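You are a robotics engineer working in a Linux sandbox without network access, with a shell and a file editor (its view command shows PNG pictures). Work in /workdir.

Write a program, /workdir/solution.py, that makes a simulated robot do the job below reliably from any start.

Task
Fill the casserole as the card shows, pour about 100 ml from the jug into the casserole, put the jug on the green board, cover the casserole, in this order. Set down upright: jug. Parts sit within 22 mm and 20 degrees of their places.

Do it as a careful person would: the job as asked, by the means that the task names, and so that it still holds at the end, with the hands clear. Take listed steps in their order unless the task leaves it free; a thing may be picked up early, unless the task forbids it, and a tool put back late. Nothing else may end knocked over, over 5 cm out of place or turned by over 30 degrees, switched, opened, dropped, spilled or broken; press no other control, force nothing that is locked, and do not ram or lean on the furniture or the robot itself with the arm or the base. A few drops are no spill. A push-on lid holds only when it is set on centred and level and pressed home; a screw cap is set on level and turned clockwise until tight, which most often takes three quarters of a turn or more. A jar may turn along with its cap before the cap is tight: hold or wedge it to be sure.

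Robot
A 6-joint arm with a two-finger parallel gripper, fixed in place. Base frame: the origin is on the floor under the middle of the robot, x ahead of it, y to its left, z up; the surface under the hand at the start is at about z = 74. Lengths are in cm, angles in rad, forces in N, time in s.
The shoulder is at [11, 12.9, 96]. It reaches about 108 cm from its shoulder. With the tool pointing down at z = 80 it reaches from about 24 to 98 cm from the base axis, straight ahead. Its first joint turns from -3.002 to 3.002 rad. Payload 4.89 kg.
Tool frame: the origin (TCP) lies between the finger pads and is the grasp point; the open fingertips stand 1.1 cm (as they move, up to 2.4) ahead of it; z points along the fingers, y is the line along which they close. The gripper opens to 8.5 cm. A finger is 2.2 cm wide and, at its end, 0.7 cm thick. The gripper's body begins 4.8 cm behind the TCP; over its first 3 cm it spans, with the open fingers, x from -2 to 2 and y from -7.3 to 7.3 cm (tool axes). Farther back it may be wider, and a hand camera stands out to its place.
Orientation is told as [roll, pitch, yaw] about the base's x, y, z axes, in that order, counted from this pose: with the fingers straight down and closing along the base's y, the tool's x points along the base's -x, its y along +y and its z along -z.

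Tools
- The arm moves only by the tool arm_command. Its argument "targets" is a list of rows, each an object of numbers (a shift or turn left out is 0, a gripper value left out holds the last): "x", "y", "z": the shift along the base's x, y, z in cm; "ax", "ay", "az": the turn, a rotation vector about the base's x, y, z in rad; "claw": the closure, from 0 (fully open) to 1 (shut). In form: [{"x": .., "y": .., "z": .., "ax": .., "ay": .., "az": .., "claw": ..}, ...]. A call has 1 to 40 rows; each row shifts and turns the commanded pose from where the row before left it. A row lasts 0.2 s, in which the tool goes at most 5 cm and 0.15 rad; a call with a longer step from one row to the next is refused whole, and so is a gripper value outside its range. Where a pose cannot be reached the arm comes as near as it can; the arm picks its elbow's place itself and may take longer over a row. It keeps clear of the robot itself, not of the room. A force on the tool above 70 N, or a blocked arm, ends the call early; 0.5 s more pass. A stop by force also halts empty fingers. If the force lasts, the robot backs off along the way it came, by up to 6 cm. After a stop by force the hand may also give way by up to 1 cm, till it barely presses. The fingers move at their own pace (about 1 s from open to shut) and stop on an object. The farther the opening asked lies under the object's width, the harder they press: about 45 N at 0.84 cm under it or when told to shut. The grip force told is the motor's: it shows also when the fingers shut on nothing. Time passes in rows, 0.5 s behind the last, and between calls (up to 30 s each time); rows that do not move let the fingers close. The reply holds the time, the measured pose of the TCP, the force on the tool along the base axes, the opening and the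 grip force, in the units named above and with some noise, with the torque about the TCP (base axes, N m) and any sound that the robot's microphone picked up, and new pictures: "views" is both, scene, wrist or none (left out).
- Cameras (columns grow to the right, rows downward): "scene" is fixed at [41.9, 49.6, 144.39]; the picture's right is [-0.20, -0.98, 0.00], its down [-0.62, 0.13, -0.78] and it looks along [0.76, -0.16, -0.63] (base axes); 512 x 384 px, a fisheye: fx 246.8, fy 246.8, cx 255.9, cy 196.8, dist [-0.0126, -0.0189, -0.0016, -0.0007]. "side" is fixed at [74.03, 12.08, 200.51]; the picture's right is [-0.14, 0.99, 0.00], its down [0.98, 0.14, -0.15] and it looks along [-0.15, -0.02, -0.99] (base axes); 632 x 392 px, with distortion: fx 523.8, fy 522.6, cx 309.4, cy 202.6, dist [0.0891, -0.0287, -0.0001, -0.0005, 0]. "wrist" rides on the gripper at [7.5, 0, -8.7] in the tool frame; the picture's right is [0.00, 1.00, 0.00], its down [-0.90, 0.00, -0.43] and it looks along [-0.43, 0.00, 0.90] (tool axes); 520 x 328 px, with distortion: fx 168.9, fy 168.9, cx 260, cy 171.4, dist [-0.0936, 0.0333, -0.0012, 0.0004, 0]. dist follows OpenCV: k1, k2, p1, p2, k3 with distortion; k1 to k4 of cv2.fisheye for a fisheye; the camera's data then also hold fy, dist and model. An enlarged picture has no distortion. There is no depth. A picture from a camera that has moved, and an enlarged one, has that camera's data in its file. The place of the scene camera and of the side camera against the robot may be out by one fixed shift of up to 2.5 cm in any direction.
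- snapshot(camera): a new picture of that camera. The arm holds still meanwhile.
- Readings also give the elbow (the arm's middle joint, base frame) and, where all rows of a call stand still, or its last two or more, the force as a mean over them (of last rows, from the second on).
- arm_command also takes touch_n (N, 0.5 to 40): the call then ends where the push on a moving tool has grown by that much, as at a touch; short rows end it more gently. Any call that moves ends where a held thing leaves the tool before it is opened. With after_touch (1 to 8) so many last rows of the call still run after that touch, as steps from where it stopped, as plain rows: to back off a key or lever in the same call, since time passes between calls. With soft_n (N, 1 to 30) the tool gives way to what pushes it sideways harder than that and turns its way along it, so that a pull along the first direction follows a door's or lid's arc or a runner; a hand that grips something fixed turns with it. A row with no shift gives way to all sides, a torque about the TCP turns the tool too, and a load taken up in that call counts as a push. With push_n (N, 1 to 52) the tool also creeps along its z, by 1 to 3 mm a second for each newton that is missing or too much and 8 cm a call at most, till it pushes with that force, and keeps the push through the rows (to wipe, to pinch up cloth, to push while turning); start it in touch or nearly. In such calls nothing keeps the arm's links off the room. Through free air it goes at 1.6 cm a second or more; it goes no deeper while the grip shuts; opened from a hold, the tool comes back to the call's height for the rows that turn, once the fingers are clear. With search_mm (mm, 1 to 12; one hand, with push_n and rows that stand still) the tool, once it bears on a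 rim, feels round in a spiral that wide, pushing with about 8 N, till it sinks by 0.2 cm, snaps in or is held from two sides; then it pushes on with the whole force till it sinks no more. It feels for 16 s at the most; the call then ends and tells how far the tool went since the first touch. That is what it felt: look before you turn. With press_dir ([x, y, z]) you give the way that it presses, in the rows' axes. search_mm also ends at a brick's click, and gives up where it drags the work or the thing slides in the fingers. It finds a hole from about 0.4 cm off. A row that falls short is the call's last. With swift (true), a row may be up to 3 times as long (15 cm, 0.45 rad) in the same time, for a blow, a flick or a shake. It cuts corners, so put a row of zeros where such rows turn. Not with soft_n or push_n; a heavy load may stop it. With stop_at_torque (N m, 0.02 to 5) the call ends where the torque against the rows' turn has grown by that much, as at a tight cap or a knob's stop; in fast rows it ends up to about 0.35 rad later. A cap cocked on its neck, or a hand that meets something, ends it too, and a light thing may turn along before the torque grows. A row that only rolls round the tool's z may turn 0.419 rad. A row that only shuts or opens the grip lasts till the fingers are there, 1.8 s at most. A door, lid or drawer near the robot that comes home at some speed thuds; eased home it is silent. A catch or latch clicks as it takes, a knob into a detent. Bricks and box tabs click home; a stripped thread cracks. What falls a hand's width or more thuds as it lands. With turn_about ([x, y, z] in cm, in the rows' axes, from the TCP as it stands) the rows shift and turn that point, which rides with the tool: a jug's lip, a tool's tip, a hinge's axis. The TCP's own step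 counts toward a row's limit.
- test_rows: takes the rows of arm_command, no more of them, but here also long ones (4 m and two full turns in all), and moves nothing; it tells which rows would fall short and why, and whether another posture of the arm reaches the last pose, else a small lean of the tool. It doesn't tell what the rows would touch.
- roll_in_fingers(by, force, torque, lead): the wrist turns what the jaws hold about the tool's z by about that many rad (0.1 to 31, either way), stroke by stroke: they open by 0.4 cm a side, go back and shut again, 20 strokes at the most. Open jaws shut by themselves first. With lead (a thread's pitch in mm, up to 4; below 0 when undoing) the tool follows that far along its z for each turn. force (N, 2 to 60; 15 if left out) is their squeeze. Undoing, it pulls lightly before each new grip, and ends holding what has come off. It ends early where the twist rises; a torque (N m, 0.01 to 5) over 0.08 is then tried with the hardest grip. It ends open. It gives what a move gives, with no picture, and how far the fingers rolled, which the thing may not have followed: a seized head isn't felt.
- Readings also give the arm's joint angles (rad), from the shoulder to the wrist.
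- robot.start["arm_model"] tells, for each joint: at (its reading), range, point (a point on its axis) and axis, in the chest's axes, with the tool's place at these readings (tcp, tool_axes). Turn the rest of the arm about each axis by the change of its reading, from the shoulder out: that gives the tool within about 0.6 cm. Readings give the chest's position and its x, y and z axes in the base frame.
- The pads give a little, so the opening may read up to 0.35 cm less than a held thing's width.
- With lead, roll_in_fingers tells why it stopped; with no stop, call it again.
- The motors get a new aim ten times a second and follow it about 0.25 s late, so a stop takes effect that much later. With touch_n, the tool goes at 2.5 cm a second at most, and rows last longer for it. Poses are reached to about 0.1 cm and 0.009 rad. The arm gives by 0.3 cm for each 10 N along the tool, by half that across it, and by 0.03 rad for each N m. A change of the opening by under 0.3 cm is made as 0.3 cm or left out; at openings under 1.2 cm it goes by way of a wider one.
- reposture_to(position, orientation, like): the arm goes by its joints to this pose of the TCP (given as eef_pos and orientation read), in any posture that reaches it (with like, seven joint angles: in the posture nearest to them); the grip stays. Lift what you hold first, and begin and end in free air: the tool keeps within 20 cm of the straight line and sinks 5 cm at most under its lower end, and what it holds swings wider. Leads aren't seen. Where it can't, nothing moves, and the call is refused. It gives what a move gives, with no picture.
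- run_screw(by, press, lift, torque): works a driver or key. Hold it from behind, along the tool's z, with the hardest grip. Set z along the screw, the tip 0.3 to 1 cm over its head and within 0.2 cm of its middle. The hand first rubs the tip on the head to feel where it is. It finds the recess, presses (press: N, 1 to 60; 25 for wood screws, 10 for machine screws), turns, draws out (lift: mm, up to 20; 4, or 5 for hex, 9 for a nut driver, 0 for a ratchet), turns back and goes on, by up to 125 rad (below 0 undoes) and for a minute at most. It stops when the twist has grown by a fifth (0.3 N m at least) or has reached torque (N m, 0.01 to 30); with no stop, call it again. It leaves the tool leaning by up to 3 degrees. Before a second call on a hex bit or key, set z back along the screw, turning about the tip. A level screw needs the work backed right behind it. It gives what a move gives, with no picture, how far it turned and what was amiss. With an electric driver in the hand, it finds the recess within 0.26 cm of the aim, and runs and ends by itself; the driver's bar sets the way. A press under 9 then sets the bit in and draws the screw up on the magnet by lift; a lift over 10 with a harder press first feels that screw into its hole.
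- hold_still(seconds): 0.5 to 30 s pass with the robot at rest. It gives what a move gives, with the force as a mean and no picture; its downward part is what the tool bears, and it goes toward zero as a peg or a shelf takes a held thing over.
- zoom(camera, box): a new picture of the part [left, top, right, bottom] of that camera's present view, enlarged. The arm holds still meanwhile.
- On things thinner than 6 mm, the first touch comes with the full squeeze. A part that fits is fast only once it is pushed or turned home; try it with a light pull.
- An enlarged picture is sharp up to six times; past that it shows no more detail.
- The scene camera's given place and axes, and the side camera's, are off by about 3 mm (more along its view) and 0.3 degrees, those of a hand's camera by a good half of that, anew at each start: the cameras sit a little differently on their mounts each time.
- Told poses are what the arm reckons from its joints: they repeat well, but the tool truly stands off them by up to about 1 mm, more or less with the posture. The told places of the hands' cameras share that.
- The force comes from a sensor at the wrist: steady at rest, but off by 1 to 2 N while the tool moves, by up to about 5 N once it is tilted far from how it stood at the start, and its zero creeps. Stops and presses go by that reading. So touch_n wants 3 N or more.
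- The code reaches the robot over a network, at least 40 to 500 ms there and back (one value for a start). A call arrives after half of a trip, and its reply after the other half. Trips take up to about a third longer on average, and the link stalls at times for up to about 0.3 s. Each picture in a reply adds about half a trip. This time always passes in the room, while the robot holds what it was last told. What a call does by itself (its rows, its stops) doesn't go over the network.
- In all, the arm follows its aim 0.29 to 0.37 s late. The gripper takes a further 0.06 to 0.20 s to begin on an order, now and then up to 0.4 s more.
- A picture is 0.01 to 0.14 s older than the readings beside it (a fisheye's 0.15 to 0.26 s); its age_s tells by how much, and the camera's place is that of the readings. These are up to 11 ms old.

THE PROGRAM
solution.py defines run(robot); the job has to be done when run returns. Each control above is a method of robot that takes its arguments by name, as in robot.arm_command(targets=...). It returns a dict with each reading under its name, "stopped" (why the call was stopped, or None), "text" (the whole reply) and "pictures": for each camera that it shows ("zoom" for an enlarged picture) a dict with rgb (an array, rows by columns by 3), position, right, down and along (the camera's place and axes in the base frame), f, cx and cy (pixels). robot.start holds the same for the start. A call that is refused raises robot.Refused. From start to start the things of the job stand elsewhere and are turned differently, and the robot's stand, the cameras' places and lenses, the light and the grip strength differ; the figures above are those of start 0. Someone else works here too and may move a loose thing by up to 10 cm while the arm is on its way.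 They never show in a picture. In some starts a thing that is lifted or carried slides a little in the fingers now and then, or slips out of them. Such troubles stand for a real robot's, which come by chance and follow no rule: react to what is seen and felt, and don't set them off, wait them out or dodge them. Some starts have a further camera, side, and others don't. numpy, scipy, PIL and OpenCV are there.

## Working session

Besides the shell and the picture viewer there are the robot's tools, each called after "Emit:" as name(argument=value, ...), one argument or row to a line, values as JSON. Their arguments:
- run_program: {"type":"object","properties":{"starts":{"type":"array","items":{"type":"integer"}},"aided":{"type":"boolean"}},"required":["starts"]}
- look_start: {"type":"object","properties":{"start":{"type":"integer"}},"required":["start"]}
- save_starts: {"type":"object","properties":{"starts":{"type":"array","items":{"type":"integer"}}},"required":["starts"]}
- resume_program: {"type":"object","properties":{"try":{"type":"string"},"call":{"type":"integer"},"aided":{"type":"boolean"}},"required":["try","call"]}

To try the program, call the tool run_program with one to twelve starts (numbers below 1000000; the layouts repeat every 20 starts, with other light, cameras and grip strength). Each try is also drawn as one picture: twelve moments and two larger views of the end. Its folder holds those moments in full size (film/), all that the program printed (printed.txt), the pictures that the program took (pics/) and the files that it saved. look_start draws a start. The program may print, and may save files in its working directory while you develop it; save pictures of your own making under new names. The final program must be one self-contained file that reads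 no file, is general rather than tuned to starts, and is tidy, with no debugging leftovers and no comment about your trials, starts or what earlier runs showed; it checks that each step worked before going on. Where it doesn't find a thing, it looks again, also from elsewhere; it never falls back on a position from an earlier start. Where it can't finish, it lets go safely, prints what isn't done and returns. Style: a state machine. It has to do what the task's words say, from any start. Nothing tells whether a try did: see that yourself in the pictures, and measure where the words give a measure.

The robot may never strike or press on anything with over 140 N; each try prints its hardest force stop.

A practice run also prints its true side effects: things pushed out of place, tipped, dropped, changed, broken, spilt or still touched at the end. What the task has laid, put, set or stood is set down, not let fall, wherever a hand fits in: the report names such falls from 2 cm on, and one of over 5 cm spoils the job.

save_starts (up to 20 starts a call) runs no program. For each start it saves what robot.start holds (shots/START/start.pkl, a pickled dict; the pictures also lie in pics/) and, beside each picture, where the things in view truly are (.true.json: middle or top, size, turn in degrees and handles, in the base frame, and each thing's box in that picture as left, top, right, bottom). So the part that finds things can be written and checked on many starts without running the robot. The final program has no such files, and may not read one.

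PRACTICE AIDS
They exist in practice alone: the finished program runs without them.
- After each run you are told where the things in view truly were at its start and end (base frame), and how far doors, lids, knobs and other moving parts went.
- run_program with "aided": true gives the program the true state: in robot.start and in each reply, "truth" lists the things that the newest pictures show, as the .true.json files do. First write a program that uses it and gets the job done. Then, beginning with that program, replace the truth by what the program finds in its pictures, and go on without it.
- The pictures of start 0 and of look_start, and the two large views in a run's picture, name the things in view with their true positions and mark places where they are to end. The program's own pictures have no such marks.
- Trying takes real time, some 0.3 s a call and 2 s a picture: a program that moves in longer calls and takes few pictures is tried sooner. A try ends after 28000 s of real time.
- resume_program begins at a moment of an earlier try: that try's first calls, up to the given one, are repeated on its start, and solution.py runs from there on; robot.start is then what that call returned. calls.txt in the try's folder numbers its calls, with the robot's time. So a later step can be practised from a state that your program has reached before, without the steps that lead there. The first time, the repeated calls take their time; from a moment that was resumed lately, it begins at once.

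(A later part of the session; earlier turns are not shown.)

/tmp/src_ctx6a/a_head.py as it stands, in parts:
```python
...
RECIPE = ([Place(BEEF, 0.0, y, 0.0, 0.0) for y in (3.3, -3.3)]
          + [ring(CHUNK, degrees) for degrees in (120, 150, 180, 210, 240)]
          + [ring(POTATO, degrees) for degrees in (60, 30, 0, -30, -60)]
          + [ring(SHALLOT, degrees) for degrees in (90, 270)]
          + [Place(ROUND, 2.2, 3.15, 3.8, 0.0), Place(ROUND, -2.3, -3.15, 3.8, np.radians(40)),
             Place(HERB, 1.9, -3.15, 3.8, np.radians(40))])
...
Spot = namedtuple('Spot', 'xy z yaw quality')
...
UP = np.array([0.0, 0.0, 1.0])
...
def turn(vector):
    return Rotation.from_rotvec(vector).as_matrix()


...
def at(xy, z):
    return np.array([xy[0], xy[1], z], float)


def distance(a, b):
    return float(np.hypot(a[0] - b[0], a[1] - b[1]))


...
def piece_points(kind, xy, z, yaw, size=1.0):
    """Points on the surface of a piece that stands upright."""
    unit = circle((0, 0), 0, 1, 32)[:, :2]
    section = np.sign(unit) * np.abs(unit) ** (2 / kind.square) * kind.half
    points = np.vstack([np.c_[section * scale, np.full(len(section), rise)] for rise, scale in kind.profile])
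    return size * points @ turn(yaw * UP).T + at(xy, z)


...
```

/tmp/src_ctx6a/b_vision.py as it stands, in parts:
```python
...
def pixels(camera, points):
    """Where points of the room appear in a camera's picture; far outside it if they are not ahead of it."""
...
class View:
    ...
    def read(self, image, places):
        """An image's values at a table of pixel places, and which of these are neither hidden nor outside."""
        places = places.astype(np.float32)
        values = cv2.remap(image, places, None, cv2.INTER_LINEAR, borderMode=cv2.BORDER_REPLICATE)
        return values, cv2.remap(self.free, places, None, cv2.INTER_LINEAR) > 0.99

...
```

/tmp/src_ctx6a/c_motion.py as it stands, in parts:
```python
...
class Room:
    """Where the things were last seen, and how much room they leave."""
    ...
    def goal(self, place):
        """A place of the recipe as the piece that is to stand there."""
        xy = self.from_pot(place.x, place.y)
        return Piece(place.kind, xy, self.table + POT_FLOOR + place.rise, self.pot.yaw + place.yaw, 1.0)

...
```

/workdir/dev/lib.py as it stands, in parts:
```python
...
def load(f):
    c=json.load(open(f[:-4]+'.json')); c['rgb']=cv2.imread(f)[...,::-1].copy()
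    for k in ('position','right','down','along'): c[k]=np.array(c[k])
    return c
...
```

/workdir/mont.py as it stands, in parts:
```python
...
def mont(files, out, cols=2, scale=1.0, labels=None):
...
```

```bash
cd /workdir && ls runs/049_start134 runs/049_start134/film; ls runs/049_start134/pics | tail -30; tail -50 runs/049_start134/calls.txt | cut -c1-150; cat mont.py
```

```text
runs/049_start134:
calls.txt
film
film.png
pics
printed.txt
solution.py

runs/049_start134/film:
00_0s.png
01_30s.png
02_64s.png
03_92s.png
04_121s.png
05_151s.png
06_207s.png
07_261s.png
08_323s.png
09_405s.png
10_527s.png
11_627s.png
305_zoom.json
305_zoom.png
309_zoom.json
309_zoom.png
310_wrist.json
310_wrist.png
317_zoom.json
317_zoom.png
318_wrist.json
318_wrist.png
320_wrist.json
320_wrist.png
322_zoom.json
322_zoom.png
328_zoom.json
328_zoom.png
330_zoom.json
330_zoom.png
332_zoom.json
332_zoom.png
334_wrist.json
334_wrist.png
336_wrist.json
336_wrist.png
338_wrist.json
338_wrist.png
342_wrist.json
342_wrist.png
349_zoom.json
349_zoom.png
254 525.8 s arm_command
255 526.9 s arm_command
256 527.1 s zoom
257 529.3 s arm_command
258 529.4 s zoom
259 531.7 s arm_command
260 531.8 s zoom
261 533.9 s arm_command
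262 534.0 s zoom
263 535.8 s arm_command
264 538.4 s arm_command
265 542.3 s arm_command
266 542.4 s zoom
267 542.6 s snapshot
268 547.0 s arm_command
269 555.7 s arm_command
270 561.4 s arm_command
271 566.6 s arm_command
272 570.9 s arm_command
273 571.0 s zoom
274 571.2 s snapshot
275 576.4 s arm_command
276 576.5 s snapshot
277 580.1 s arm_command
278 580.2 s zoom
279 582.6 s arm_command
280 585.5 s arm_command
281 587.2 s arm_command
282 589.1 s arm_command
283 589.2 s zoom
284 592.9 s arm_command
285 593.0 s zoom
286 598.3 s arm_command
287 598.4 s zoom
288 599.8 s arm_command
289 600.0 s snapshot
290 602.6 s arm_command
291 602.7 s snapshot
292 604.9 s arm_command
293 605.0 s snapshot
294 606.9 s arm_command
295 609.6 s arm_command
296 615.1 s arm_command
297 615.3 s snapshot
298 617.7 s arm_command
299 621.4 s arm_command
300 623.1 s arm_command
301 624.7 s arm_command
302 626.4 s arm_command
303 626.5 s zoom
import cv2, numpy as np, sys
def mont(files, out, cols=2, scale=1.0, labels=None):
    ims=[cv2.imread(f) if isinstance(f,str) else f for f in files]
    h=max(i.shape[0] for i in ims); w=max(i.shape[1] for i in ims)
    rows=(len(ims)+cols-1)//cols
    M=np.zeros((rows*h,cols*w,3),np.uint8)
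    for k,i in enumerate(ims):
        i=i.copy()
        if labels: cv2.putText(i,str(labels[k]),(4,16),0,0.55,(0,255,255),2)
        M[k//cols*h:k//cols*h+i.shape[0],k%cols*w:k%cols*w+i.shape[1]]=i
    if scale!=1: M=cv2.resize(M,None,fx=scale,fy=scale,interpolation=cv2.INTER_AREA if scale<1 else cv2.INTER_CUBIC)
    cv2.imwrite(out,M)
if __name__=='__main__':
    mont(sys.argv[4:],sys.argv[1],int(sys.argv[2]),float(sys.argv[3]))
```

View /workdir/runs/049_start134/film.png

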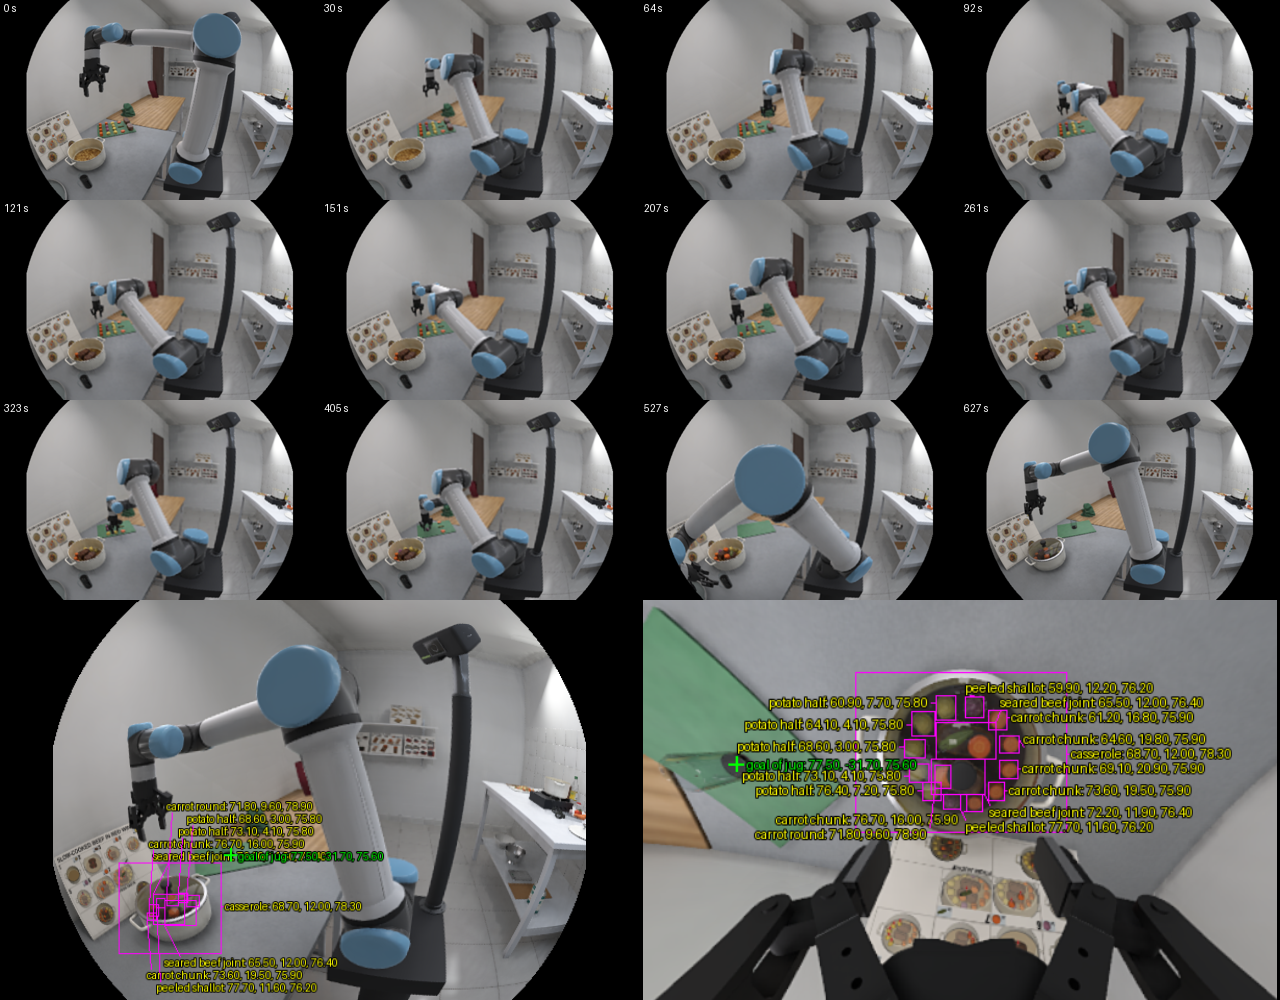

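```bash
cd /workdir && sed -n 330,760p src/e_job.py
```

```text
        """The piece of that colour which is seen nearest to where a piece was, or None."""
        view = self.arm.look(circle(piece.xy, piece.z + 1, piece.kind.half[0] + 5))
        seen = find_pieces(view, piece.xy, 3, lambda kind, xy: piece.z, alike(piece.kind))
        return min(seen, key=lambda other: distance(other.xy, piece.xy), default=None)

    def take_piece(self):
        arm, room, place, move = self.arm, self.room, self.missing()[0], self.move
        self.attempt(f'take {name_of(place)}', 14)
        self.tries[f'find {name_of(place)}'] = 0
        piece, kind = move.piece, move.piece.kind
        self.travel(self.aloft(backed_off(move.take, move.slant)), move.gape)
        room.loose = room.without(piece).loose
        if not (piece.tilt or room.astray(piece) or move.slant):
            seen = self.sight_piece(piece)
            if not seen or distance(seen.xy, piece.xy) > 1.2:
                raise Disturbed(f'the {kind.name} is no longer where it was')
            if seen.tilt:
                room.loose.append(seen)
                return self.decide
            piece = piece._replace(xy=seen.xy, yaw=seen.yaw)
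            if move.put:
                move = move._replace(take=shifted(move.take, at(piece.xy - move.piece.xy, 0)))
            else:
                move = plan_direct(arm, room, piece, room.goal(place), self.failed) or move
        self.move, self.taken = move._replace(piece=piece), move.take
        self.failed.append((piece.xy, move.take.yaw))
        entry = backed_off(move.take, move.slant)
        self.travel(entry if move.slant else self.aloft(entry), move.gape)
        if arm.feel(move.take, step=0.5, force=4) and arm.pose.xyz[2] > move.take.xyz[2] + 0.9:
            raise Disturbed(f'the fingers met something over the {kind.name}')
        if kind not in TUMBLERS:
            seen = self.sight_piece(piece)
            if seen and distance(seen.xy, piece.xy) > 1.2:
                raise Disturbed(f'the {kind.name} has shifted between the fingers')
        arm.grip(girth(piece, move.take.yaw) - kind.squeeze)
        while arm.squeeze < 5 and arm.asked > kind.half[1]:
            arm.grip(arm.asked - 0.32)
        if not arm.holds():
            raise Disturbed(f'the fingers closed on no {kind.name}')
        self.held = kind
        self.failed.pop()
        if kind not in TUMBLERS and arm.width < height(kind) + 0.4:
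            self.move = plan_topple(arm, room, self.move) or self.move
        overhang = room.overhang(piece)
        way_out = shifted(arm.pose, overhang + UP) if overhang.any() else backed_off(arm.pose, move.slant)
        arm.move(way_out, self.aloft(way_out), step=3)
        self.keep_hold()
        return self.decide

    def lower_piece(self, put):
        """Lower what is held until it touches down. Tells how much too high that was."""
        arm = self.arm
        arm.feel(shifted(put, 2.0 * UP), step=0.5, force=4)
        for _ in range(2):
            arm.feel(shifted(put, -1.0 * UP), step=0.28)
            self.keep_hold()
            if arm.pose.xyz[2] < put.xyz[2] + 0.5:
                break
        return arm.pose.xyz[2] - put.xyz[2]

    def release_piece(self):
        arm = self.arm
        arm.grip(max(arm.width + 0.7, 2 * self.held.half[1] + RELEASE))
        self.held = None
        way_out = backed_off(arm.pose, 4) if abs(arm.pose.roll) > TOPPLE - 0.05 else arm.pose
        arm.move(way_out, self.aloft(way_out), step=3.5)

    def place_piece(self):
        arm, room, place = self.arm, self.room, self.missing()[0]
        self.attempt(f'place {name_of(place)}', 10)
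        plan = plan_place(arm, room, room.goal(place), self.taken)
        if not plan:
            raise Unfinished(f'the place of {name_of(place)} is out of reach')
        put = plan[1]
        self.travel(self.aloft(put))
        self.keep_hold()
        if not self.casserole_in_place():
            return self.find_casserole
        if self.lower_piece(put) > 1.7:
            self.move = plan_aside(arm, room, self.move) or self.move._replace(put=self.taken)
            self.counted = False
            raise Disturbed(f'something is in the way of {name_of(place)}')
        self.release_piece()
        room.filled.append(place)
        return self.check_piece

    def set_aside(self):
        """Put the piece down on the board, and roll it there if the swing of the hand has not set it upright."""
        arm, move = self.arm, self.move
        self.attempt('set the pieces aside', 40)
        if not arm.reaches(self.aloft(move.put)):
            move = self.move = plan_aside(arm, self.room, move, move.put.pitch - move.take.pitch) or move
        self.travel(self.aloft(move.put))
        self.keep_hold()
        self.lower_piece(move.put)
        if move.drag:
            pressed = shifted(arm.pose, -0.45 * UP)
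            arm.move(pressed, shifted(pressed, move.drag * heading(pressed.yaw)), step=0.3)
        self.release_piece()
        self.counted = False
        return self.decide

    def check_piece(self):
        room = self.room
        view = self.arm.look(circle(room.pot.xy, room.table + 2, 12))
        if not self.in_place(view, room.filled[-1]):
            self.look_into_casserole()
        return self.decide

    def inspect_filling(self):
        self.attempt('get the filling right', 5)
        self.room.loose = []
        self.look_into_casserole()
        if not self.missing():
            self.survey_board()
            self.inspected = True
        return self.decide

    # ------------------------------------------------------------ pouring

    def search_jug_and_lid(self):
        arm, room = self.arm, self.room
        for view in self.lookouts((-15, -8), (0, -18), (-30, -12), (25, -12)):
            for xy in spot_lid(view, room.table):
                lid = room.lid or fit_lid(arm.look(circle(xy, room.table + 2, 17)), xy, room.table)
                room.lid = lid if lid.quality > 0.7 else None
            taken = [(room.pot.xy, POT_OUTER + 2)] + ([(room.lid.xy, LID_OUTER + 2)] if room.lid else [])
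            for xy in spot_jug(view, room.table, taken):
                jug = room.jug or fit_wine(arm.look(circle(xy, room.table + 4, 10)), xy, room.table)
                room.jug = jug if jug.quality > 0.6 and not room.on_card(jug.xy) else None
            if room.jug and room.lid:
                break
        return self.decide

    def measure_jug(self, aside=0.0):
        """Take the jug's place and the direction of its handle from above. Tells whether it was there."""
        arm, room = self.arm, self.room
        xy, z = room.jug.xy, room.ground(BEEF, room.jug.xy)
        self.look_from(xy, 27, 0, -0.2, arm.azimuth(xy) + aside)
        view = arm.look(circle(xy, z + 8, 8))
        jug = fit_jug(view, fit_jug(view, xy, z, 2.5).xy, z)
        room.jug = jug if jug.quality > 0.6 else None
        return bool(room.jug)

    def take_jug(self):
        arm, room = self.arm, self.room
        tries = self.attempt('find and take the jug', 14)
        if not room.jug or not self.measure_jug(0.5 * (tries % 3 - 1) * (tries > 2)):
            return self.search_jug_and_lid
        jug, pitches = room.jug, np.radians([45, 37, 29, 20])
        takes = (plan_jug_grasp(arm, room, jug.xy, jug.z, [jug.yaw + np.pi + off], pitches) for off in (0, 0.35, -0.35))
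        take = next(filter(None, takes), None)
        if not take:
            raise Unfinished('there is no room to take the jug')
        self.travel(self.aloft(backed_off(take, 9)))
        for length in (9, 6, 3, 0):
            pose = backed_off(take, length)
            if length == 9:
                arm.move(pose, step=2.5)
            elif arm.feel(pose, step=0.5) and np.linalg.norm(arm.pose.xyz - pose.xyz) > 0.5:
                self.leave_jug(9 - length)
                raise Disturbed('the fingers met something on the way to the jug')
            view = arm.look(np.vstack([circle(jug.xy, jug.z + rise, 5) for rise in (-1, JUG_HEIGHT + 1)]))
            seen = fit_wine(view, jug.xy, jug.z)
            if seen.quality < 0.45 or distance(seen.xy, jug.xy) > 1:
                self.leave_jug(9 - length)
                raise Disturbed('the jug is no longer where it was')
            self.levels.append(wine_level(view, jug.xy, jug.z, 0.5)[1])
        arm.grip(2 * JUG_OUTER - 1.2)
        if not arm.holds() or abs(arm.width - 2 * JUG_OUTER) > 0.5:
            self.leave_jug()
            raise Disturbed('the fingers did not close on the jug')
        self.held, self.taken, self.sag, room.jug = 'jug', take, 0.0, None
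        arm.move(self.aloft(take), step=3, gently=True)
        self.keep_hold()
        return self.decide

    def leave_jug(self, length=9):
        self.arm.grip(self.arm.opening)
        self.held = None
        self.arm.move(backed_off(self.arm.pose, length), step=2)

    def left_ml(self):
        return np.median([ml for ml in self.levels if ml is not None])

    def read_held_jug(self):
        """Take the wine's level and how far the jug has slid."""
        arm = self.arm
        foot = arm.pose.xyz[2] - JUG_GRIP
        view = arm.look(np.vstack([circle(arm.pose.xyz, foot + rise, 4) for rise in (-3, JUG_HEIGHT)]))
        seen, ml = wine_level(view, arm.pose.xyz[:2], foot - self.sag, 0.75)
        self.sag = foot - seen
        self.levels.append(ml)

    def gauge_wine(self):
        """From well above the casserole: see that it is still there and how much wine is left to pour."""
        arm, room = self.arm, self.room
        tries = self.attempt('pour the wine', 12)
        upright = plan_pour(arm, room, self.taken, self.sag)
        if not upright:
            raise Unfinished('there is no room to pour')
        over = upright._replace(xyz=at(room.pot.xy, room.table + POT_HEIGHT))
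        lookouts = [shifted(over, rise * UP - back * heading(over.yaw))
                    for rise in (19, 16, 13) for back in np.roll([6, 12, 10, 8], -tries)]
        self.travel(next(filter(self.clear, lookouts), upright))
        self.keep_hold()
        self.read_held_jug()
        pot = track_pot(arm.overview(), room.pot)
        if not pot or distance(pot.xy, room.pot.xy) > 1.5:
            room.pot = pot or room.pot
            return self.gauge_wine
        clear = [ml for ml in self.levels if ml is not None]
        if not clear or len(self.levels) < 4 and (len(clear) < 2 or np.ptp(clear) > 7):
            return self.gauge_wine
        self.first_ml = self.first_ml or self.left_ml()
        self.poured = self.first_ml - self.left_ml() > POUR_ML - 6 or self.tilt >= MOST_TILT
        return self.put_jug if self.poured else self.pour

    def pour(self):
        """Tilt the jug as far as leaves the right amount in it, and bring it back."""
        arm, room = self.arm, self.room
        upright = plan_pour(arm, room, self.taken, self.sag)
        left, aim = self.left_ml(), max(self.first_ml - POUR_ML, 0)
        further = min(self.tilt + 0.7 * (tilt_for(aim) - tilt_for(left)), MOST_TILT)
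        start, most = max(tilt_for(left) - 0.12, 0), max(tilt_for(aim - POUR_LAG), further)

        def tilts(first, last, step):
            count = int(abs(last - first) / step) + 2
            return [pouring(room, upright, self.sag, tilt) for tilt in np.linspace(first, last, count)]

        self.travel(pouring(room, upright, self.sag, 0))
        stopped = arm.follow(tilts(0, start, 0.06) + tilts(start, most, 0.018), rest=6)
        self.tilt, self.levels = (upright.pitch - arm.pose.pitch, []) if stopped else (most, [aim])
        stopped = arm.follow(tilts(self.tilt, 0, 0.08), rest=3) or stopped
        if stopped:
            raise Disturbed(f'the pour was cut short ({stopped})')
        self.keep_hold()
        return self.gauge_wine

    def put_jug(self):
        arm, room = self.arm, self.room
        self.attempt('put the jug on the board', 6)
        put = plan_jug_grasp(arm, room, room.board.xy, room.board.z, np.radians(np.arange(0, 360, 15)), [self.taken.pitch])
        if not put:
            raise Unfinished('there is no room to put the jug on the board')
        lookouts = [shifted(put, 20 * UP - back * heading(put.yaw)) for back in (18, 14, 10, 5)]
        self.travel(next(filter(self.clear, lookouts), self.aloft(put)))
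        self.keep_hold()
        board = track_board(arm.overview(), room.board)
        if board and distance(board.xy, room.board.xy) > 2.0:
            room.board = board
            return self.put_jug
        self.travel(self.aloft(put))
        self.read_held_jug()
        arm.move(shifted(put, (max(self.sag, 0) + 1.5) * UP), step=3, gently=True)
        if not arm.feel(shifted(put, -1.5 * UP)):
            raise Disturbed('the jug did not touch down')
        room.jug = Spot(room.board.xy, room.board.z, put.yaw + np.pi, 1.0)
        self.leave_jug()
        return self.check_jug

    def check_jug(self):
        """The jug is to stand upright in the middle of the board."""
        arm, room = self.arm, self.room
        xy, z = room.jug.xy, room.jug.z
        jug = fit_wine(arm.look(np.vstack([circle(xy, z + rise, 5) for rise in (-1, JUG_HEIGHT + 1)])), xy, z)
        self.survey_board()
        self.jug_put = jug.quality > 0.45 and distance(jug.xy, room.board.xy) < 1.8
        return self.decide

    # ------------------------------------------------------------ covering

    def take_lid(self):
        arm, room = self.arm, self.room
        self.attempt('find and take the lid', 12)
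        if not room.lid:
            return self.search_jug_and_lid
        self.look_from(room.lid.xy, room.lid.z - room.table + 29, 4)
        lid = fit_lid(arm.look(circle(room.lid.xy, room.lid.z + 2, 16)), room.lid.xy, room.lid.z)
        room.lid = lid if lid.quality > 0.7 else None
        if not room.lid:
            return self.search_jug_and_lid
        takes = (knob_pose(lid, arm.azimuth(lid.xy), lean) for lean in LEANS + (0.75,))
        take = next((take for take in takes if arm.reaches(take, shifted(take, 13 * UP))), None)
        if not take:
            raise Unfinished('the lid is out of reach')
        arm.move(shifted(take, 6 * UP), width=2 * KNOB_RADIUS + 2.5)
        for rise in (6, 2.5, 0):
            if rise < 6 and arm.feel(shifted(take, rise * UP), step=0.4) and arm.pose.xyz[2] > take.xyz[2] + rise + 0.5:
                raise Disturbed('the fingers met something over the knob')
            seen = fit_lid(arm.overview(), lid.xy, lid.z)
            if seen.quality < 0.5 or distance(seen.xy, lid.xy) > 0.7:
                raise Disturbed('the lid is no longer where it was')
        arm.grip(2 * KNOB_RADIUS - 1.2)
        if not arm.holds() or abs(arm.width - 2 * KNOB_RADIUS) > 0.7:
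            raise Disturbed('the fingers did not close on the knob')
        self.held, self.taken, room.lid = 'lid', take, None
        arm.move(self.aloft(take), step=3, gently=True)
        self.keep_hold()
        return self.cover

    def cover(self):
        arm, room = self.arm, self.room
        tries = self.attempt('put the lid on', 8)
        seat = Spot(room.pot.xy, room.table + POT_HEIGHT - LID_SKIRT, 0.0, 1.0)
        put = knob_pose(seat, arm.azimuth(seat.xy), self.taken.pitch)
        self.travel(shifted(put, (7 + 2 * tries) * UP))
        self.keep_hold()
        pot = track_pot(arm.overview(), room.pot)
        if not pot or distance(pot.xy, room.pot.xy) > 1.0:
            room.pot = pot or room.pot
            return self.cover
        arm.move(shifted(put, 2.5 * UP), step=2.5, gently=True)
        arm.feel(shifted(put, -1.5 * UP), force=5)
        if arm.pose.xyz[2] > put.xyz[2] + 0.25:
            arm.press(10, search_mm=9)
        arm.grip(2 * KNOB_RADIUS + 2.5)
        self.held, room.lid = None, seat
        arm.move(shifted(put, 6 * UP), step=2.5)
        return self.check_lid

    def check_lid(self):
        arm, room = self.arm, self.room
        self.look_from(room.pot.xy, 40, 8)
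        lid = fit_lid(arm.look(circle(room.pot.xy, room.lid.z, 19)), room.lid.xy, room.lid.z)
        self.covered = lid.quality > 0.7 and distance(lid.xy, room.pot.xy) < 0.7
        return self.decide

    def finish(self):
        print(f'Done: filled, {self.first_ml - self.left_ml():.0f} ml poured, the jug on the board, the lid on.')

    # ------------------------------------------------------------ when things go wrong

    def recover(self):
        arm, room = self.arm, self.room
        self.attempt('go on after so many upsets', 50)
        if self.held and not arm.holds():
            below = Spot(arm.pose.xyz[:2], room.table, 0.0, 0.0)
            if self.held == 'jug':
                room.jug = below
            elif self.held == 'lid':
                room.lid = below._replace(z=room.table + (POT_HEIGHT - LID_SKIRT) * room.in_pot(below.xy))
            self.held = None
        if not self.held:
            arm.grip(arm.width + 0.8)
            self.counted = False
        arm.move(self.aloft(arm.pose), step=2.5)
        return self.decide

    def give_up(self, reason):
        """Put back what is held, take the hand clear and tell what is not done."""
        arm = self.arm
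        steps = {'filling the casserole': self.inspected, 'pouring the wine': self.poured,
                 'putting the jug on the board': self.jug_put, 'covering the casserole': self.covered}
        print(f'Stopped: {reason}. Not done: {", ".join(step for step, done in steps.items() if not done)}.')
        try:
            if self.held and arm.holds():
                self.travel(shifted(self.taken, 4 * UP))
                arm.feel(shifted(self.taken, -1.0 * UP), step=0.3)
            arm.grip(arm.width + 1.5)
            self.held = None
            arm.move(self.aloft(backed_off(arm.pose, 6)), step=2.5)
        except (Disturbed, self.arm.robot.Refused) as upset:
            print(f'The hand may not be clear: {upset}.')


def run(robot):
    job = Job(robot)
    state = job.decide
    try:
        while state:
            try:
                state = state()
            except Disturbed as upset:
                print(f'Trying again: {upset}.')
                state = job.recover
    except (Unfinished, robot.Refused) as reason:
        job.give_up(reason)
```

```bash
cd /workdir && cat > dev/verify.py <<'E'
exec(open('/workdir/dev/lib.py').read())
import re
runs=sorted(glob.glob(f'runs/{sys.argv[1]}_start*'))
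rows=[]
for r in runs:
    n=int(r.split('start')[1])
    t=json.load(open(glob.glob(f'shots/{n%20}/pics/*scene.true.json')[0]))
    things=t if isinstance(t,list) else t.get('things',t)
    pot=next(x for x in things if 'casserole' in str(x.get('name')))
    pxy=np.array(pot['middle'][:2]); pyaw=np.radians(next(v for k,v in pot.items() if k.startswith('turn')))
    room=Room(); room.table=74.; room.pot=Spot(pxy,74.,pyaw,1)
    fs=sorted(glob.glob(r+'/pics/*_zoom.png')); cams=[(f,json.load(open(f[:-4]+'.json'))) for f in fs]
    def aims(c,xy,z):
        p,a=np.array(c['position']),np.array(c['along']); return a[2]<-0.3 and distance(p+a*(z-p[2])/a[2],xy)
    first_low=next(i for i,(f,c) in enumerate(cams) if i>len(cams)-45 and c['position'][2]<112 and (aims(c,pxy,80) or 99)>14 and all((aims(c2,pxy,80) or 99)>5 for f2,c2 in cams[i:-1]))
    fill=[f for f,c in cams[:-1] if (aims(c,pxy,80) or 99)<4 and c['position'][2]>100][-1]
    c=load(fill)
    S=380; g=(np.arange(S)-S/2+.5)*29/S
    X,Y=np.meshgrid(g,-g); P=np.stack([X,Y,0*X],-1)@turn(pyaw*UP).T+at(pxy,78.8)
    q=pixels(c,P.reshape(-1,3)).reshape(S,S,2).astype(np.float32)
    im=cv2.remap(c['rgb'][...,::-1],q[...,0],q[...,1],cv2.INTER_CUBIC)
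    eye=c['position']
    for pl in RECIPE:
        if not pl.rise: continue
        go=room.goal(pl); pts=piece_points(pl.kind,go.xy,go.z,go.yaw)
        pts=eye+(pts-eye)*((78.8-eye[2])/(pts[:,2]-eye[2]))[:,None]
        u=(pts-at(pxy,0))@turn(pyaw*UP); px=np.c_[u[:,0]*S/29+S/2,-u[:,1]*S/29+S/2]
        cv2.polylines(im,[cv2.convexHull(np.round(px).astype(np.int32))],True,(255,255,0),1,cv2.LINE_AA)
    fit=lambda f:(lambda i:cv2.resize(i,None,fx=(k:=S/max(i.shape[:2])),fy=k,interpolation=cv2.INTER_AREA))(cv2.imread(f))
    low=[f for f,c in cams[-8:] if c['along'][2]>-0.93 and c['position'][2]<100]
    rows.append((n,im,fit(low[-1] if low else cams[-4][0]),fit(cams[-1][0])))
for k,name in ((1,'fill'),(2,'jug'),(3,'lid')):
    mont([r[k] for r in rows],f'v/{name}.png',4 if k==1 else 5,1 if k==1 else .8,labels=[r[0] for r in rows])
E
python dev/verify.py 049
```

```text
Traceback (most recent call last):
  File "/workdir/dev/verify.py", line 10, in <module>
    pxy=np.array(pot['middle'][:2]); pyaw=np.radians(next(v for k,v in pot.items() if k.startswith('turn')))
                 ~~~^^^^^^^^^^
KeyError: 'middle'
```

```bash
cd /workdir && python -c "
import json,glob
t=json.load(open(glob.glob('shots/3/pics/*scene.true.json')[0])); print(str(t)[:700])"
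```

```text
{'time_s': 0.0, 'things': [{'name': 'casserole', 'centre': [68.6, 18.2, 78.3], 'size': [34.4, 26.0, 8.5], 'yaw': -92.0, 'tilt': 0, 'foot_top_z': [74.0, 82.5], 'box': [177, 305, 267, 367]}, {'name': 'seared beef joint', 'centre': [40.9, -22.3, 76.7], 'size': [10.0, 5.0, 3.8], 'yaw': 82.0, 'tilt': 0, 'foot_top_z': [74.8, 78.6], 'box': [338, 320, 361, 340]}, {'name': 'seared beef joint', 'centre': [43.3, -9.6, 76.7], 'size': [10.0, 5.0, 3.8], 'yaw': 77.0, 'tilt': 0, 'foot_top_z': [74.8, 78.6], 'box': [313, 332, 339, 353]}, {'name': 'carrot chunk', 'centre': [66.6, -30.3, 76.2], 'size': [3.0, 2.9, 2.8], 'yaw': 136.0, 'tilt': 0, 'foot_top_z': [74.8, 77.6], 'box': [313, 295, 320, 303]}, {'name': '
```

```bash
cd /workdir && sed -i "s/pot\['middle'\]/pot['centre']/; s/next(v for k,v in pot.items() if k.startswith('turn'))/pot['yaw']/; /first_low=/d" dev/verify.py && python dev/verify.py 049
```

```text
(no output)
```

View /workdir/v/fill.png

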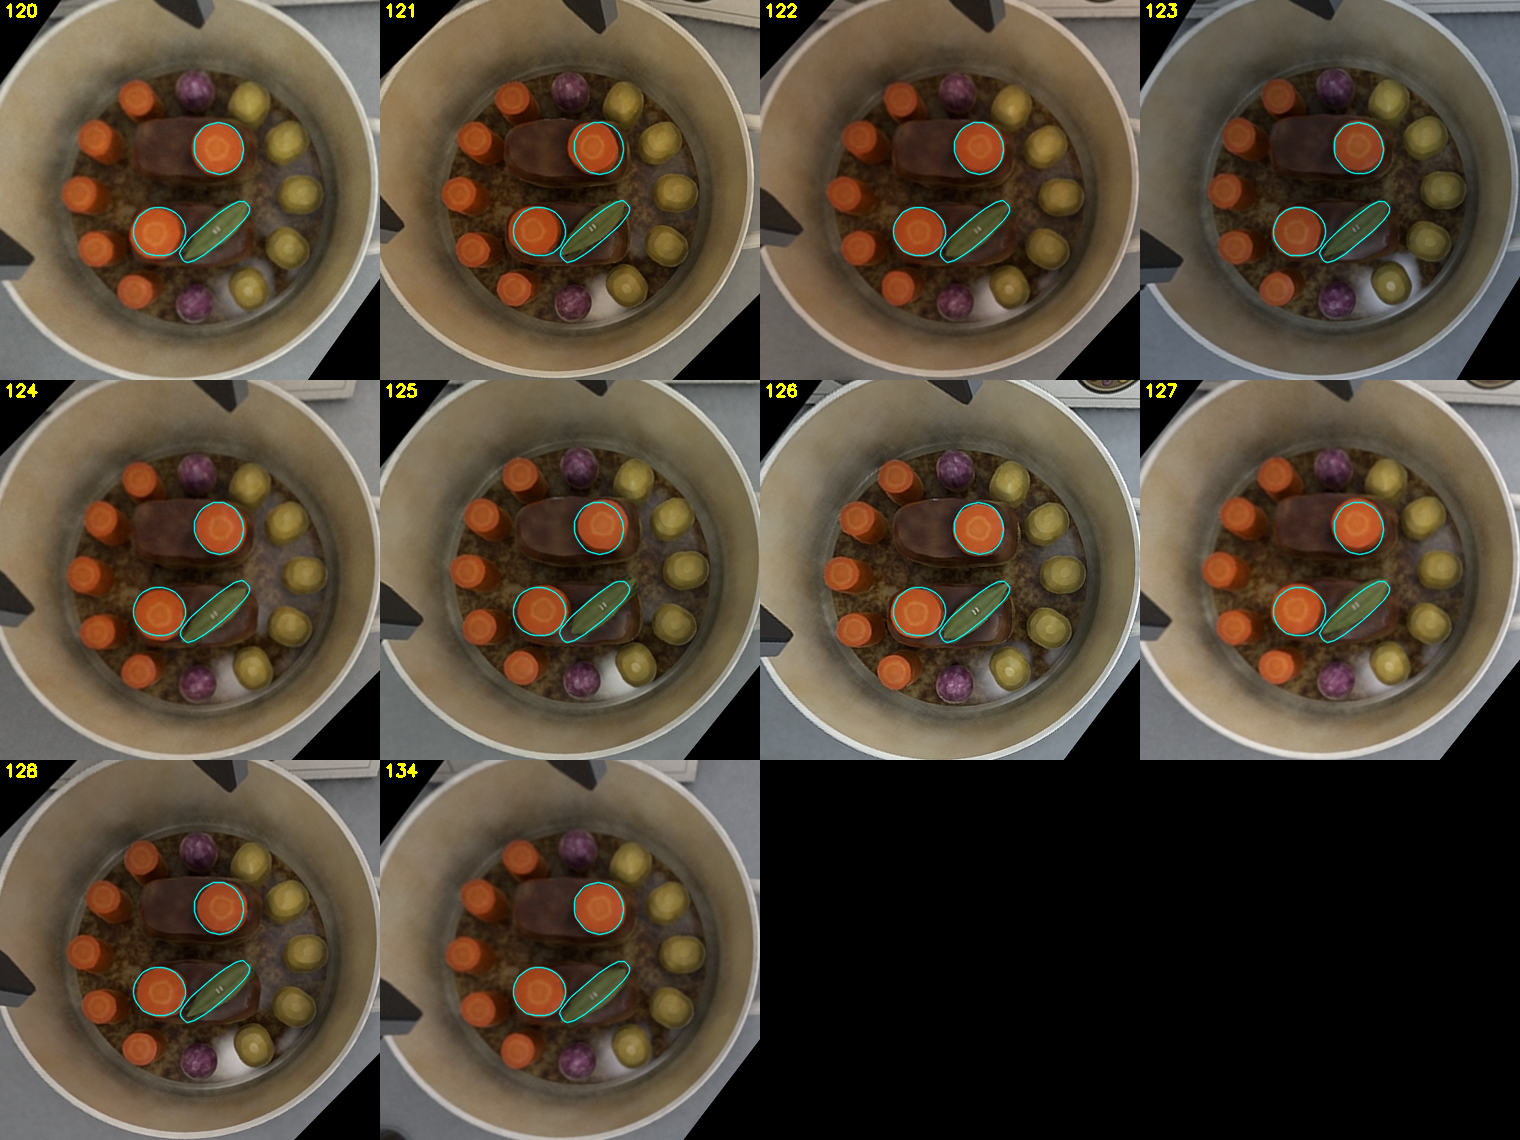

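View /workdir/v/jug.png

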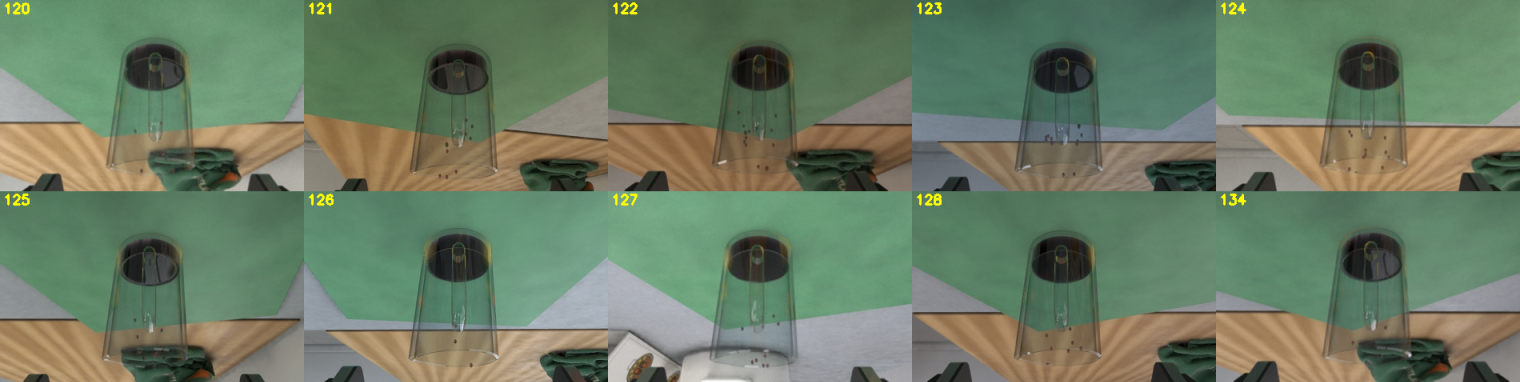

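View /workdir/v/lid.png

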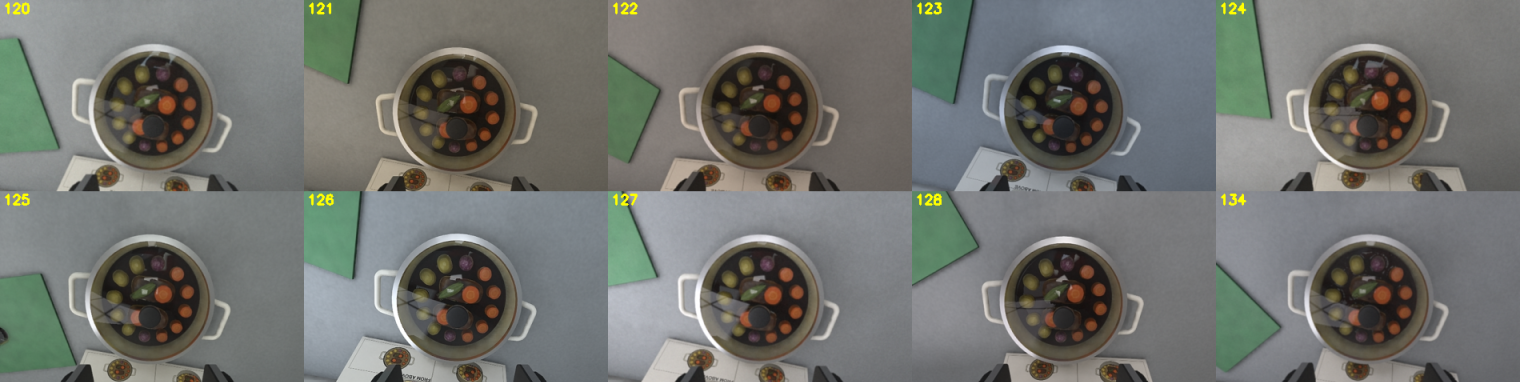

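```bash
cd /workdir && sed -n 1,150p src/c_motion.py; cat runs/049_start128/printed.txt; head -5 runs/049_start128/calls.txt
```

```text
# ---------------------------------------------------------------- the arm

MOST_SLEW = 1.9


class Arm:
    """The robot's controls in terms of poses and openings, with the latest readings."""

    def __init__(self, robot):
        self.robot = robot
        self.note(robot.start)
        self.opening = self.asked = self.width
        self.lens = robot.start['pictures']['wrist']
        self.mount = self.axes.T @ np.column_stack([self.lens['position'] - self.pose.xyz, self.lens['right'],
                                                    self.lens['down'], self.lens['along']])
        self.grey, self.trim = neutral_grey(self.lens['rgb']), np.zeros(3)
        model = robot.start['arm_model']
        points, axes = np.array(model['point']), np.array(model['axis'])
        self.link = abs((points[6] - points[5]) @ axes[5])
        centre = points[5] + axes[5] * ((points[6] - points[5]) @ axes[5])
        self.base = points[0] + robot.start['chest position']
        self.length = np.linalg.norm(model['tcp'] - centre)
        self.offset = (centre - points[0]) @ axes[1]
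        self.stretch = sum(np.linalg.norm(np.cross(points[b] - points[a], axes[1])) for a, b in ((1, 3), (3, 4)))
        self.twist_limit = model['range'][6][1] - 0.08
        self.missed = []

    def note(self, reply):
        self.axes = Rotation.from_euler('xyz', reply['orientation']).as_matrix() @ FINGERS_DOWN
        yaw, roll, pitch = Rotation.from_matrix(self.axes @ FINGERS_DOWN).as_euler('ZXY')
        wound = reply['joint angles'][0] - reply['joint angles'][-1]
        self.pose = Pose(np.array(reply['eef_pos'], float), wound + wrap(yaw - wound), -pitch, roll)
        self.width, self.squeeze = reply['grip_width'], reply['gripper_force']
        self.force = np.array(reply['ft_force'], float)
        return reply['stopped']

    def azimuth(self, xy):
        return bearing(at(xy, 0) - self.base)

    def wrist(self, pose):
        """The wrist's three corners at a pose, and whether the arm gets there with some room to spare."""
        axes = tool_axes(pose)
        centre = pose.xyz - self.length * axes[:, 2]
        radius = max(distance(centre, self.base), self.offset)
        slew = self.azimuth(centre) - np.arcsin(self.offset / radius)
        side = heading(slew + np.pi / 2)
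        link = np.cross(axes[:, 2], side)
        bend = np.linalg.norm(link)
        corner = centre - self.link * link / max(bend, 1e-6)
        forearm = corner - self.offset * side
        twist = np.arctan2(-link @ axes[:, 1], -link @ axes[:, 0])
        twist = pose.yaw - slew + wrap(twist - pose.yaw + slew)
        reached = (15 < np.linalg.norm(forearm - self.base) < self.stretch - 0.7 and bend > 0.45 and abs(slew) < MOST_SLEW
                   and np.linalg.norm(forearm - self.base + 10 * UP) > 22 and abs(twist) < self.twist_limit)
        return np.array([centre, corner, forearm]), reached

    def reaches(self, *poses):
        return all(self.wrist(pose)[1] and not any(similar(pose, other) for other in self.missed) for pose in poses)

    def balls(self, pose, width, load=()):
        """The hand, the wrist and a load (balls in the tool frame) as balls in the room."""
        own = np.vstack([hand_balls(width), *load])
        return np.vstack([np.c_[own[:, :3] @ tool_axes(pose).T + pose.xyz, own[:, 3]],
                          np.c_[self.wrist(pose)[0], [6.0, 7.0, 7.5]]])

    def follow(self, poses, width=None, rest=1, **options):
        """Go through poses that lie a row apart. Tells why the arm stopped early, if it did."""
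        rows, xyz, axes = [], self.pose.xyz, self.axes
        for pose in poses:
            step = np.r_[pose.xyz - xyz, Rotation.from_matrix(tool_axes(pose) @ axes.T).as_rotvec()]
            rows.append(dict(zip(('x', 'y', 'z', 'ax', 'ay', 'az'), map(float, step))))
            xyz, axes = pose.xyz, tool_axes(pose)
        if width is not None:
            rows[0].update(self.claw(width))
        rows += [{'x': 0.0}] * rest
        for first in range(0, len(rows), 40):
            stopped = self.note(self.robot.arm_command(targets=rows[first:first + 40], **options))
            if stopped:
                return stopped
        return None

    def move(self, *poses, step=4.5, width=None, gently=False):
        """Go through free air along straight lines."""
        stopped = self.follow(path([self.pose, *poses], step, gently), width)
        if stopped:
            raise Disturbed(f'the arm was stopped ({stopped})')
        if np.linalg.norm(self.pose.xyz - poses[-1].xyz) > 1.5 or not similar(self.pose, poses[-1]):
            self.missed.append(poses[-1])
            raise Disturbed('the arm did not get there')

    def feel(self, pose, step=0.2, force=3.0):
        """Go slowly towards a pose. Tells whether something was touched on the way."""
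        return bool(self.follow(path([self.pose, pose], step), rest=0, touch_n=force))

    def claw(self, width):
        self.asked = float(np.clip(width, 0, self.opening))
        return {'claw': 1 - self.asked / self.opening}

    def grip(self, width):
        self.note(self.robot.arm_command(targets=[self.claw(width), {'x': 0.0}]))

    def press(self, force, **options):
        """Bear down on what is touched."""
        self.note(self.robot.arm_command(targets=[{'x': 0.0}] * 5, push_n=force, press_dir=[0, 0, -1], **options))

    def holds(self):
        return self.squeeze > 8 or self.squeeze > 2 and self.width > self.asked + 0.05

    def view(self, picture):
        picture = dict(picture, position=picture['position'] + self.axes @ self.trim)
        return View(picture, self.grey, self.pose.xyz, self.axes, self.width)

    def overview(self):
        return self.view(self.robot.snapshot(camera='wrist')['pictures']['wrist'])

    def look(self, points):
        """An enlarged view of the part of the room that the points span."""
        place, right, down, along = (self.axes @ self.mount).T
        camera = dict(self.lens, position=self.pose.xyz + place, right=right, down=down, along=along)
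        spots, size = pixels(camera, points), np.array(self.lens['rgb'].shape[1::-1])
        low, high = np.clip(spots.min(0), 0, size), np.clip(spots.max(0), 0, size)
        if (high - low).min() < 10:
            return self.overview()
        half = np.maximum((high - low) / 2, size / 12)
        middle = np.clip((low + high) / 2, half, size - half)
        box = [float(edge) for edge in np.r_[middle - half, middle + half]]
        return self.view(self.robot.zoom(camera='wrist', box=box)['pictures']['zoom'])

    def overhead(self, xy, z, back=0.0, pitch=0.0, yaw=None):
        """The pose with the camera at height z, a little back from a place and no farther out than the arm reaches."""
        outward = self.azimuth(xy)
        pose = Pose(at(xy, z), outward if yaw is None else yaw, pitch)
        pose = shifted(pose, -back * heading(pose.yaw) - tool_axes(pose) @ self.mount[:, 0])
        for _ in range(40):
            if self.reaches(pose) or distance(pose.xyz, self.base) < 50:
                break
            pose = shifted(pose, -heading(outward))
        return pose


def path(poses, step, gently=False):
    """Straight lines through poses, cut into rows; gently starts and ends each line slowly."""
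    rows = []
    for first, last in zip(poses, poses[1:]):
        angle = np.linalg.norm([abs(last.yaw - first.yaw) + abs(last.roll - first.roll) / 2, last.pitch - first.pitch,
                                last.roll - first.roll])
        count = max(np.linalg.norm(last.xyz - first.xyz) / step, angle / min(0.135, 0.06 * step), 1e-3)
        count = int(np.ceil(1.6 * count + 2 * min(count, 1) if gently else count))
Trying again: the arm did not get there.
Done: filled, 100 ml poured, the jug on the board, the lid on.
1 1.5 s arm_command
2 2.6 s arm_command
3 3.7 s arm_command
4 8.0 s arm_command
5 8.0 s snapshot
```

```bash
cd /workdir && cat > /tmp/t.py <<'E'
exec(open('/workdir/dev/lib.py').read())
r=sys.argv[1]
calls=[l.split() for l in open(f'runs/{r}/calls.txt')]
pics=sorted(glob.glob(f'runs/{r}/pics/*.json'))
shots=[c for c in calls if c[3] in('zoom','snapshot')]
pics=[p for p in pics if not p.split('/')[-1].startswith('000')]
print(len(shots),len(pics))
out=[]
for c,p in zip(shots,pics):
    j=json.load(open(p)); pos=np.array(j['position']); a=np.array(j['along'])
    aim=pos+a*(76-pos[2])/a[2]
    out.append('%s|%s|%s %.0f,%.0f,%.0f>%.0f,%.0f'%(c[0],c[1].split('.')[0],p.split('/')[-1][:5],*pos,*aim[:2]))
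print('; '.join(out))
E
python /tmp/t.py 049_start128
```

```text
87 87
5|8|006_w 47,-13,125>83,-24; 6|8|007_z 47,-13,125>83,-24; 8|11|009_z 56,-46,114>70,-58; 10|13|012_w 55,-43,114>79,-69; 12|15|014_w 57,-45,97>64,-53; 16|23|019_z 62,-51,106>53,-62; 18|29|022_z 62,-51,106>73,-41; 20|33|024_w 56,-45,124>74,-61; 22|36|027_z 22,-59,116>26,-75; 24|41|030_z 27,-55,97>36,-59; 27|47|034_z 27,-56,87>31,-57; 31|55|039_w 59,-58,97>66,-52; 36|64|045_z 59,-58,97>66,-51; 38|68|048_z 14,-52,97>23,-55; 41|74|052_z 14,-52,87>19,-53; 45|81|057_w 55,-53,97>62,-47; 50|91|063_z 55,-53,97>62,-47; 52|96|066_z 26,-77,97>29,-87; 58|111|074_w 64,-51,97>73,-54; 63|121|080_z 64,-51,97>73,-54; 65|126|083_z 21,-75,97>23,-85; 71|140|090_w 64,-50,97>74,-48; 76|150|096_z 64,-50,97>73,-48; 78|155|099_z 15,-73,97>16,-83; 84|170|106_w 74,-40,97>67,-46; 89|180|112_z 74,-39,97>67,-46; 91|185|115_z 9,-71,97>10,-81; 97|199|122_w 67,-35,97>64,-45; 102|209|128_z 67,-35,97>64,-45; 104|214|130_z 11,-65,97>12,-75; 110|227|137_w 59,-35,97>61,-44; 115|237|143_z 59,-35,97>61,-44; 117|241|145_z 30,-71,97>30,-81; 123|254|152_w 63,-52,97>65,-62; 128|264|158_z 63,-52,97>65,-62; 130|267|160_z 24,-63,97>27,-73; 136|281|167_w 62,-52,97>59,-62; 141|291|173_z 62,-52,97>59,-62; 143|296|175_z 25,-75,97>34,-72; 149|308|182_w 50,-62,97>58,-55; 154|319|187_z 50,-62,97>58,-55; 156|322|189_z 13,-66,97>22,-69; 162|335|196_w 46,-54,97>56,-52; 167|345|201_z 46,-54,97>56,-52; 169|350|204_z 15,-59,97>13,-69; 175|364|210_w 47,-46,97>56,-49; 180|374|216_z 47,-46,97>56,-49; 182|378|218_z 22,-69,97>25,-79; 188|391|225_w 63,-52,97>70,-59; 193|401|230_z 63,-52,97>70,-59; 195|405|232_z 17,-67,97>18,-77; 201|418|239_w 51,-39,97>58,-46; 206|429|244_z 51,-39,97>58,-46; 208|432|246_z 31,-59,97>35,-68; 214|445|253_w 58,-49,97>64,-57; 219|454|258_z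 58,-49,97>65,-56; 221|458|260_z 15,-53,97>16,-63; 227|471|267_w 57,-41,97>63,-49; 232|479|272_z 57,-41,97>63,-49; 234|482|274_z 28,-56,97>24,-65; 237|489|278_z 28,-56,86>26,-61; 241|496|282_w 60,-42,97>59,-52; 246|504|287_z 60,-42,97>59,-52; 248|508|289_z 56,-50,105>65,-51; 250|513|291_z 21,-58,116>25,-75; 252|517|294_w 61,-31,124>81,-42; 253|517|295_z 61,-31,124>81,-42; 254|518|296_z 61,-31,124>81,-42; 256|520|298_z 64,-20,101>70,-22; 259|526|301_z 75,-7,87>55,-31; 261|528|303_z 74,-9,85>57,-28; 263|530|305_z 72,-11,83>60,-25; 265|532|307_z 71,-12,81>63,-22; 269|541|311_z 80,-35,102>25,-86; 270|541|312_w 80,-35,102>25,-86; 276|569|319_z 78,-36,102>24,-87; 277|569|320_w 78,-36,102>24,-87; 279|574|322_w 44,-47,101>-7,-98; 281|578|325_z 31,-60,91>1,-90; 286|586|330_z 36,-56,88>13,-79; 288|590|332_z 21,-58,116>25,-75; 290|595|334_z 84,-22,103>97,-25; 292|597|336_w 88,-23,93>102,-27; 294|599|338_w 88,-23,89>99,-26; 296|601|340_w 88,-23,87>97,-25; 300|611|345_w 55,-44,104>73,-60; 306|623|351_z 56,-45,114>70,-57
```

Emit:
save_starts(
  starts=[128],
)

```text
shots/128: start.pkl, pics/000_scene.true.json, pics/000_wrist.true.json, pics/000_side.true.json
```

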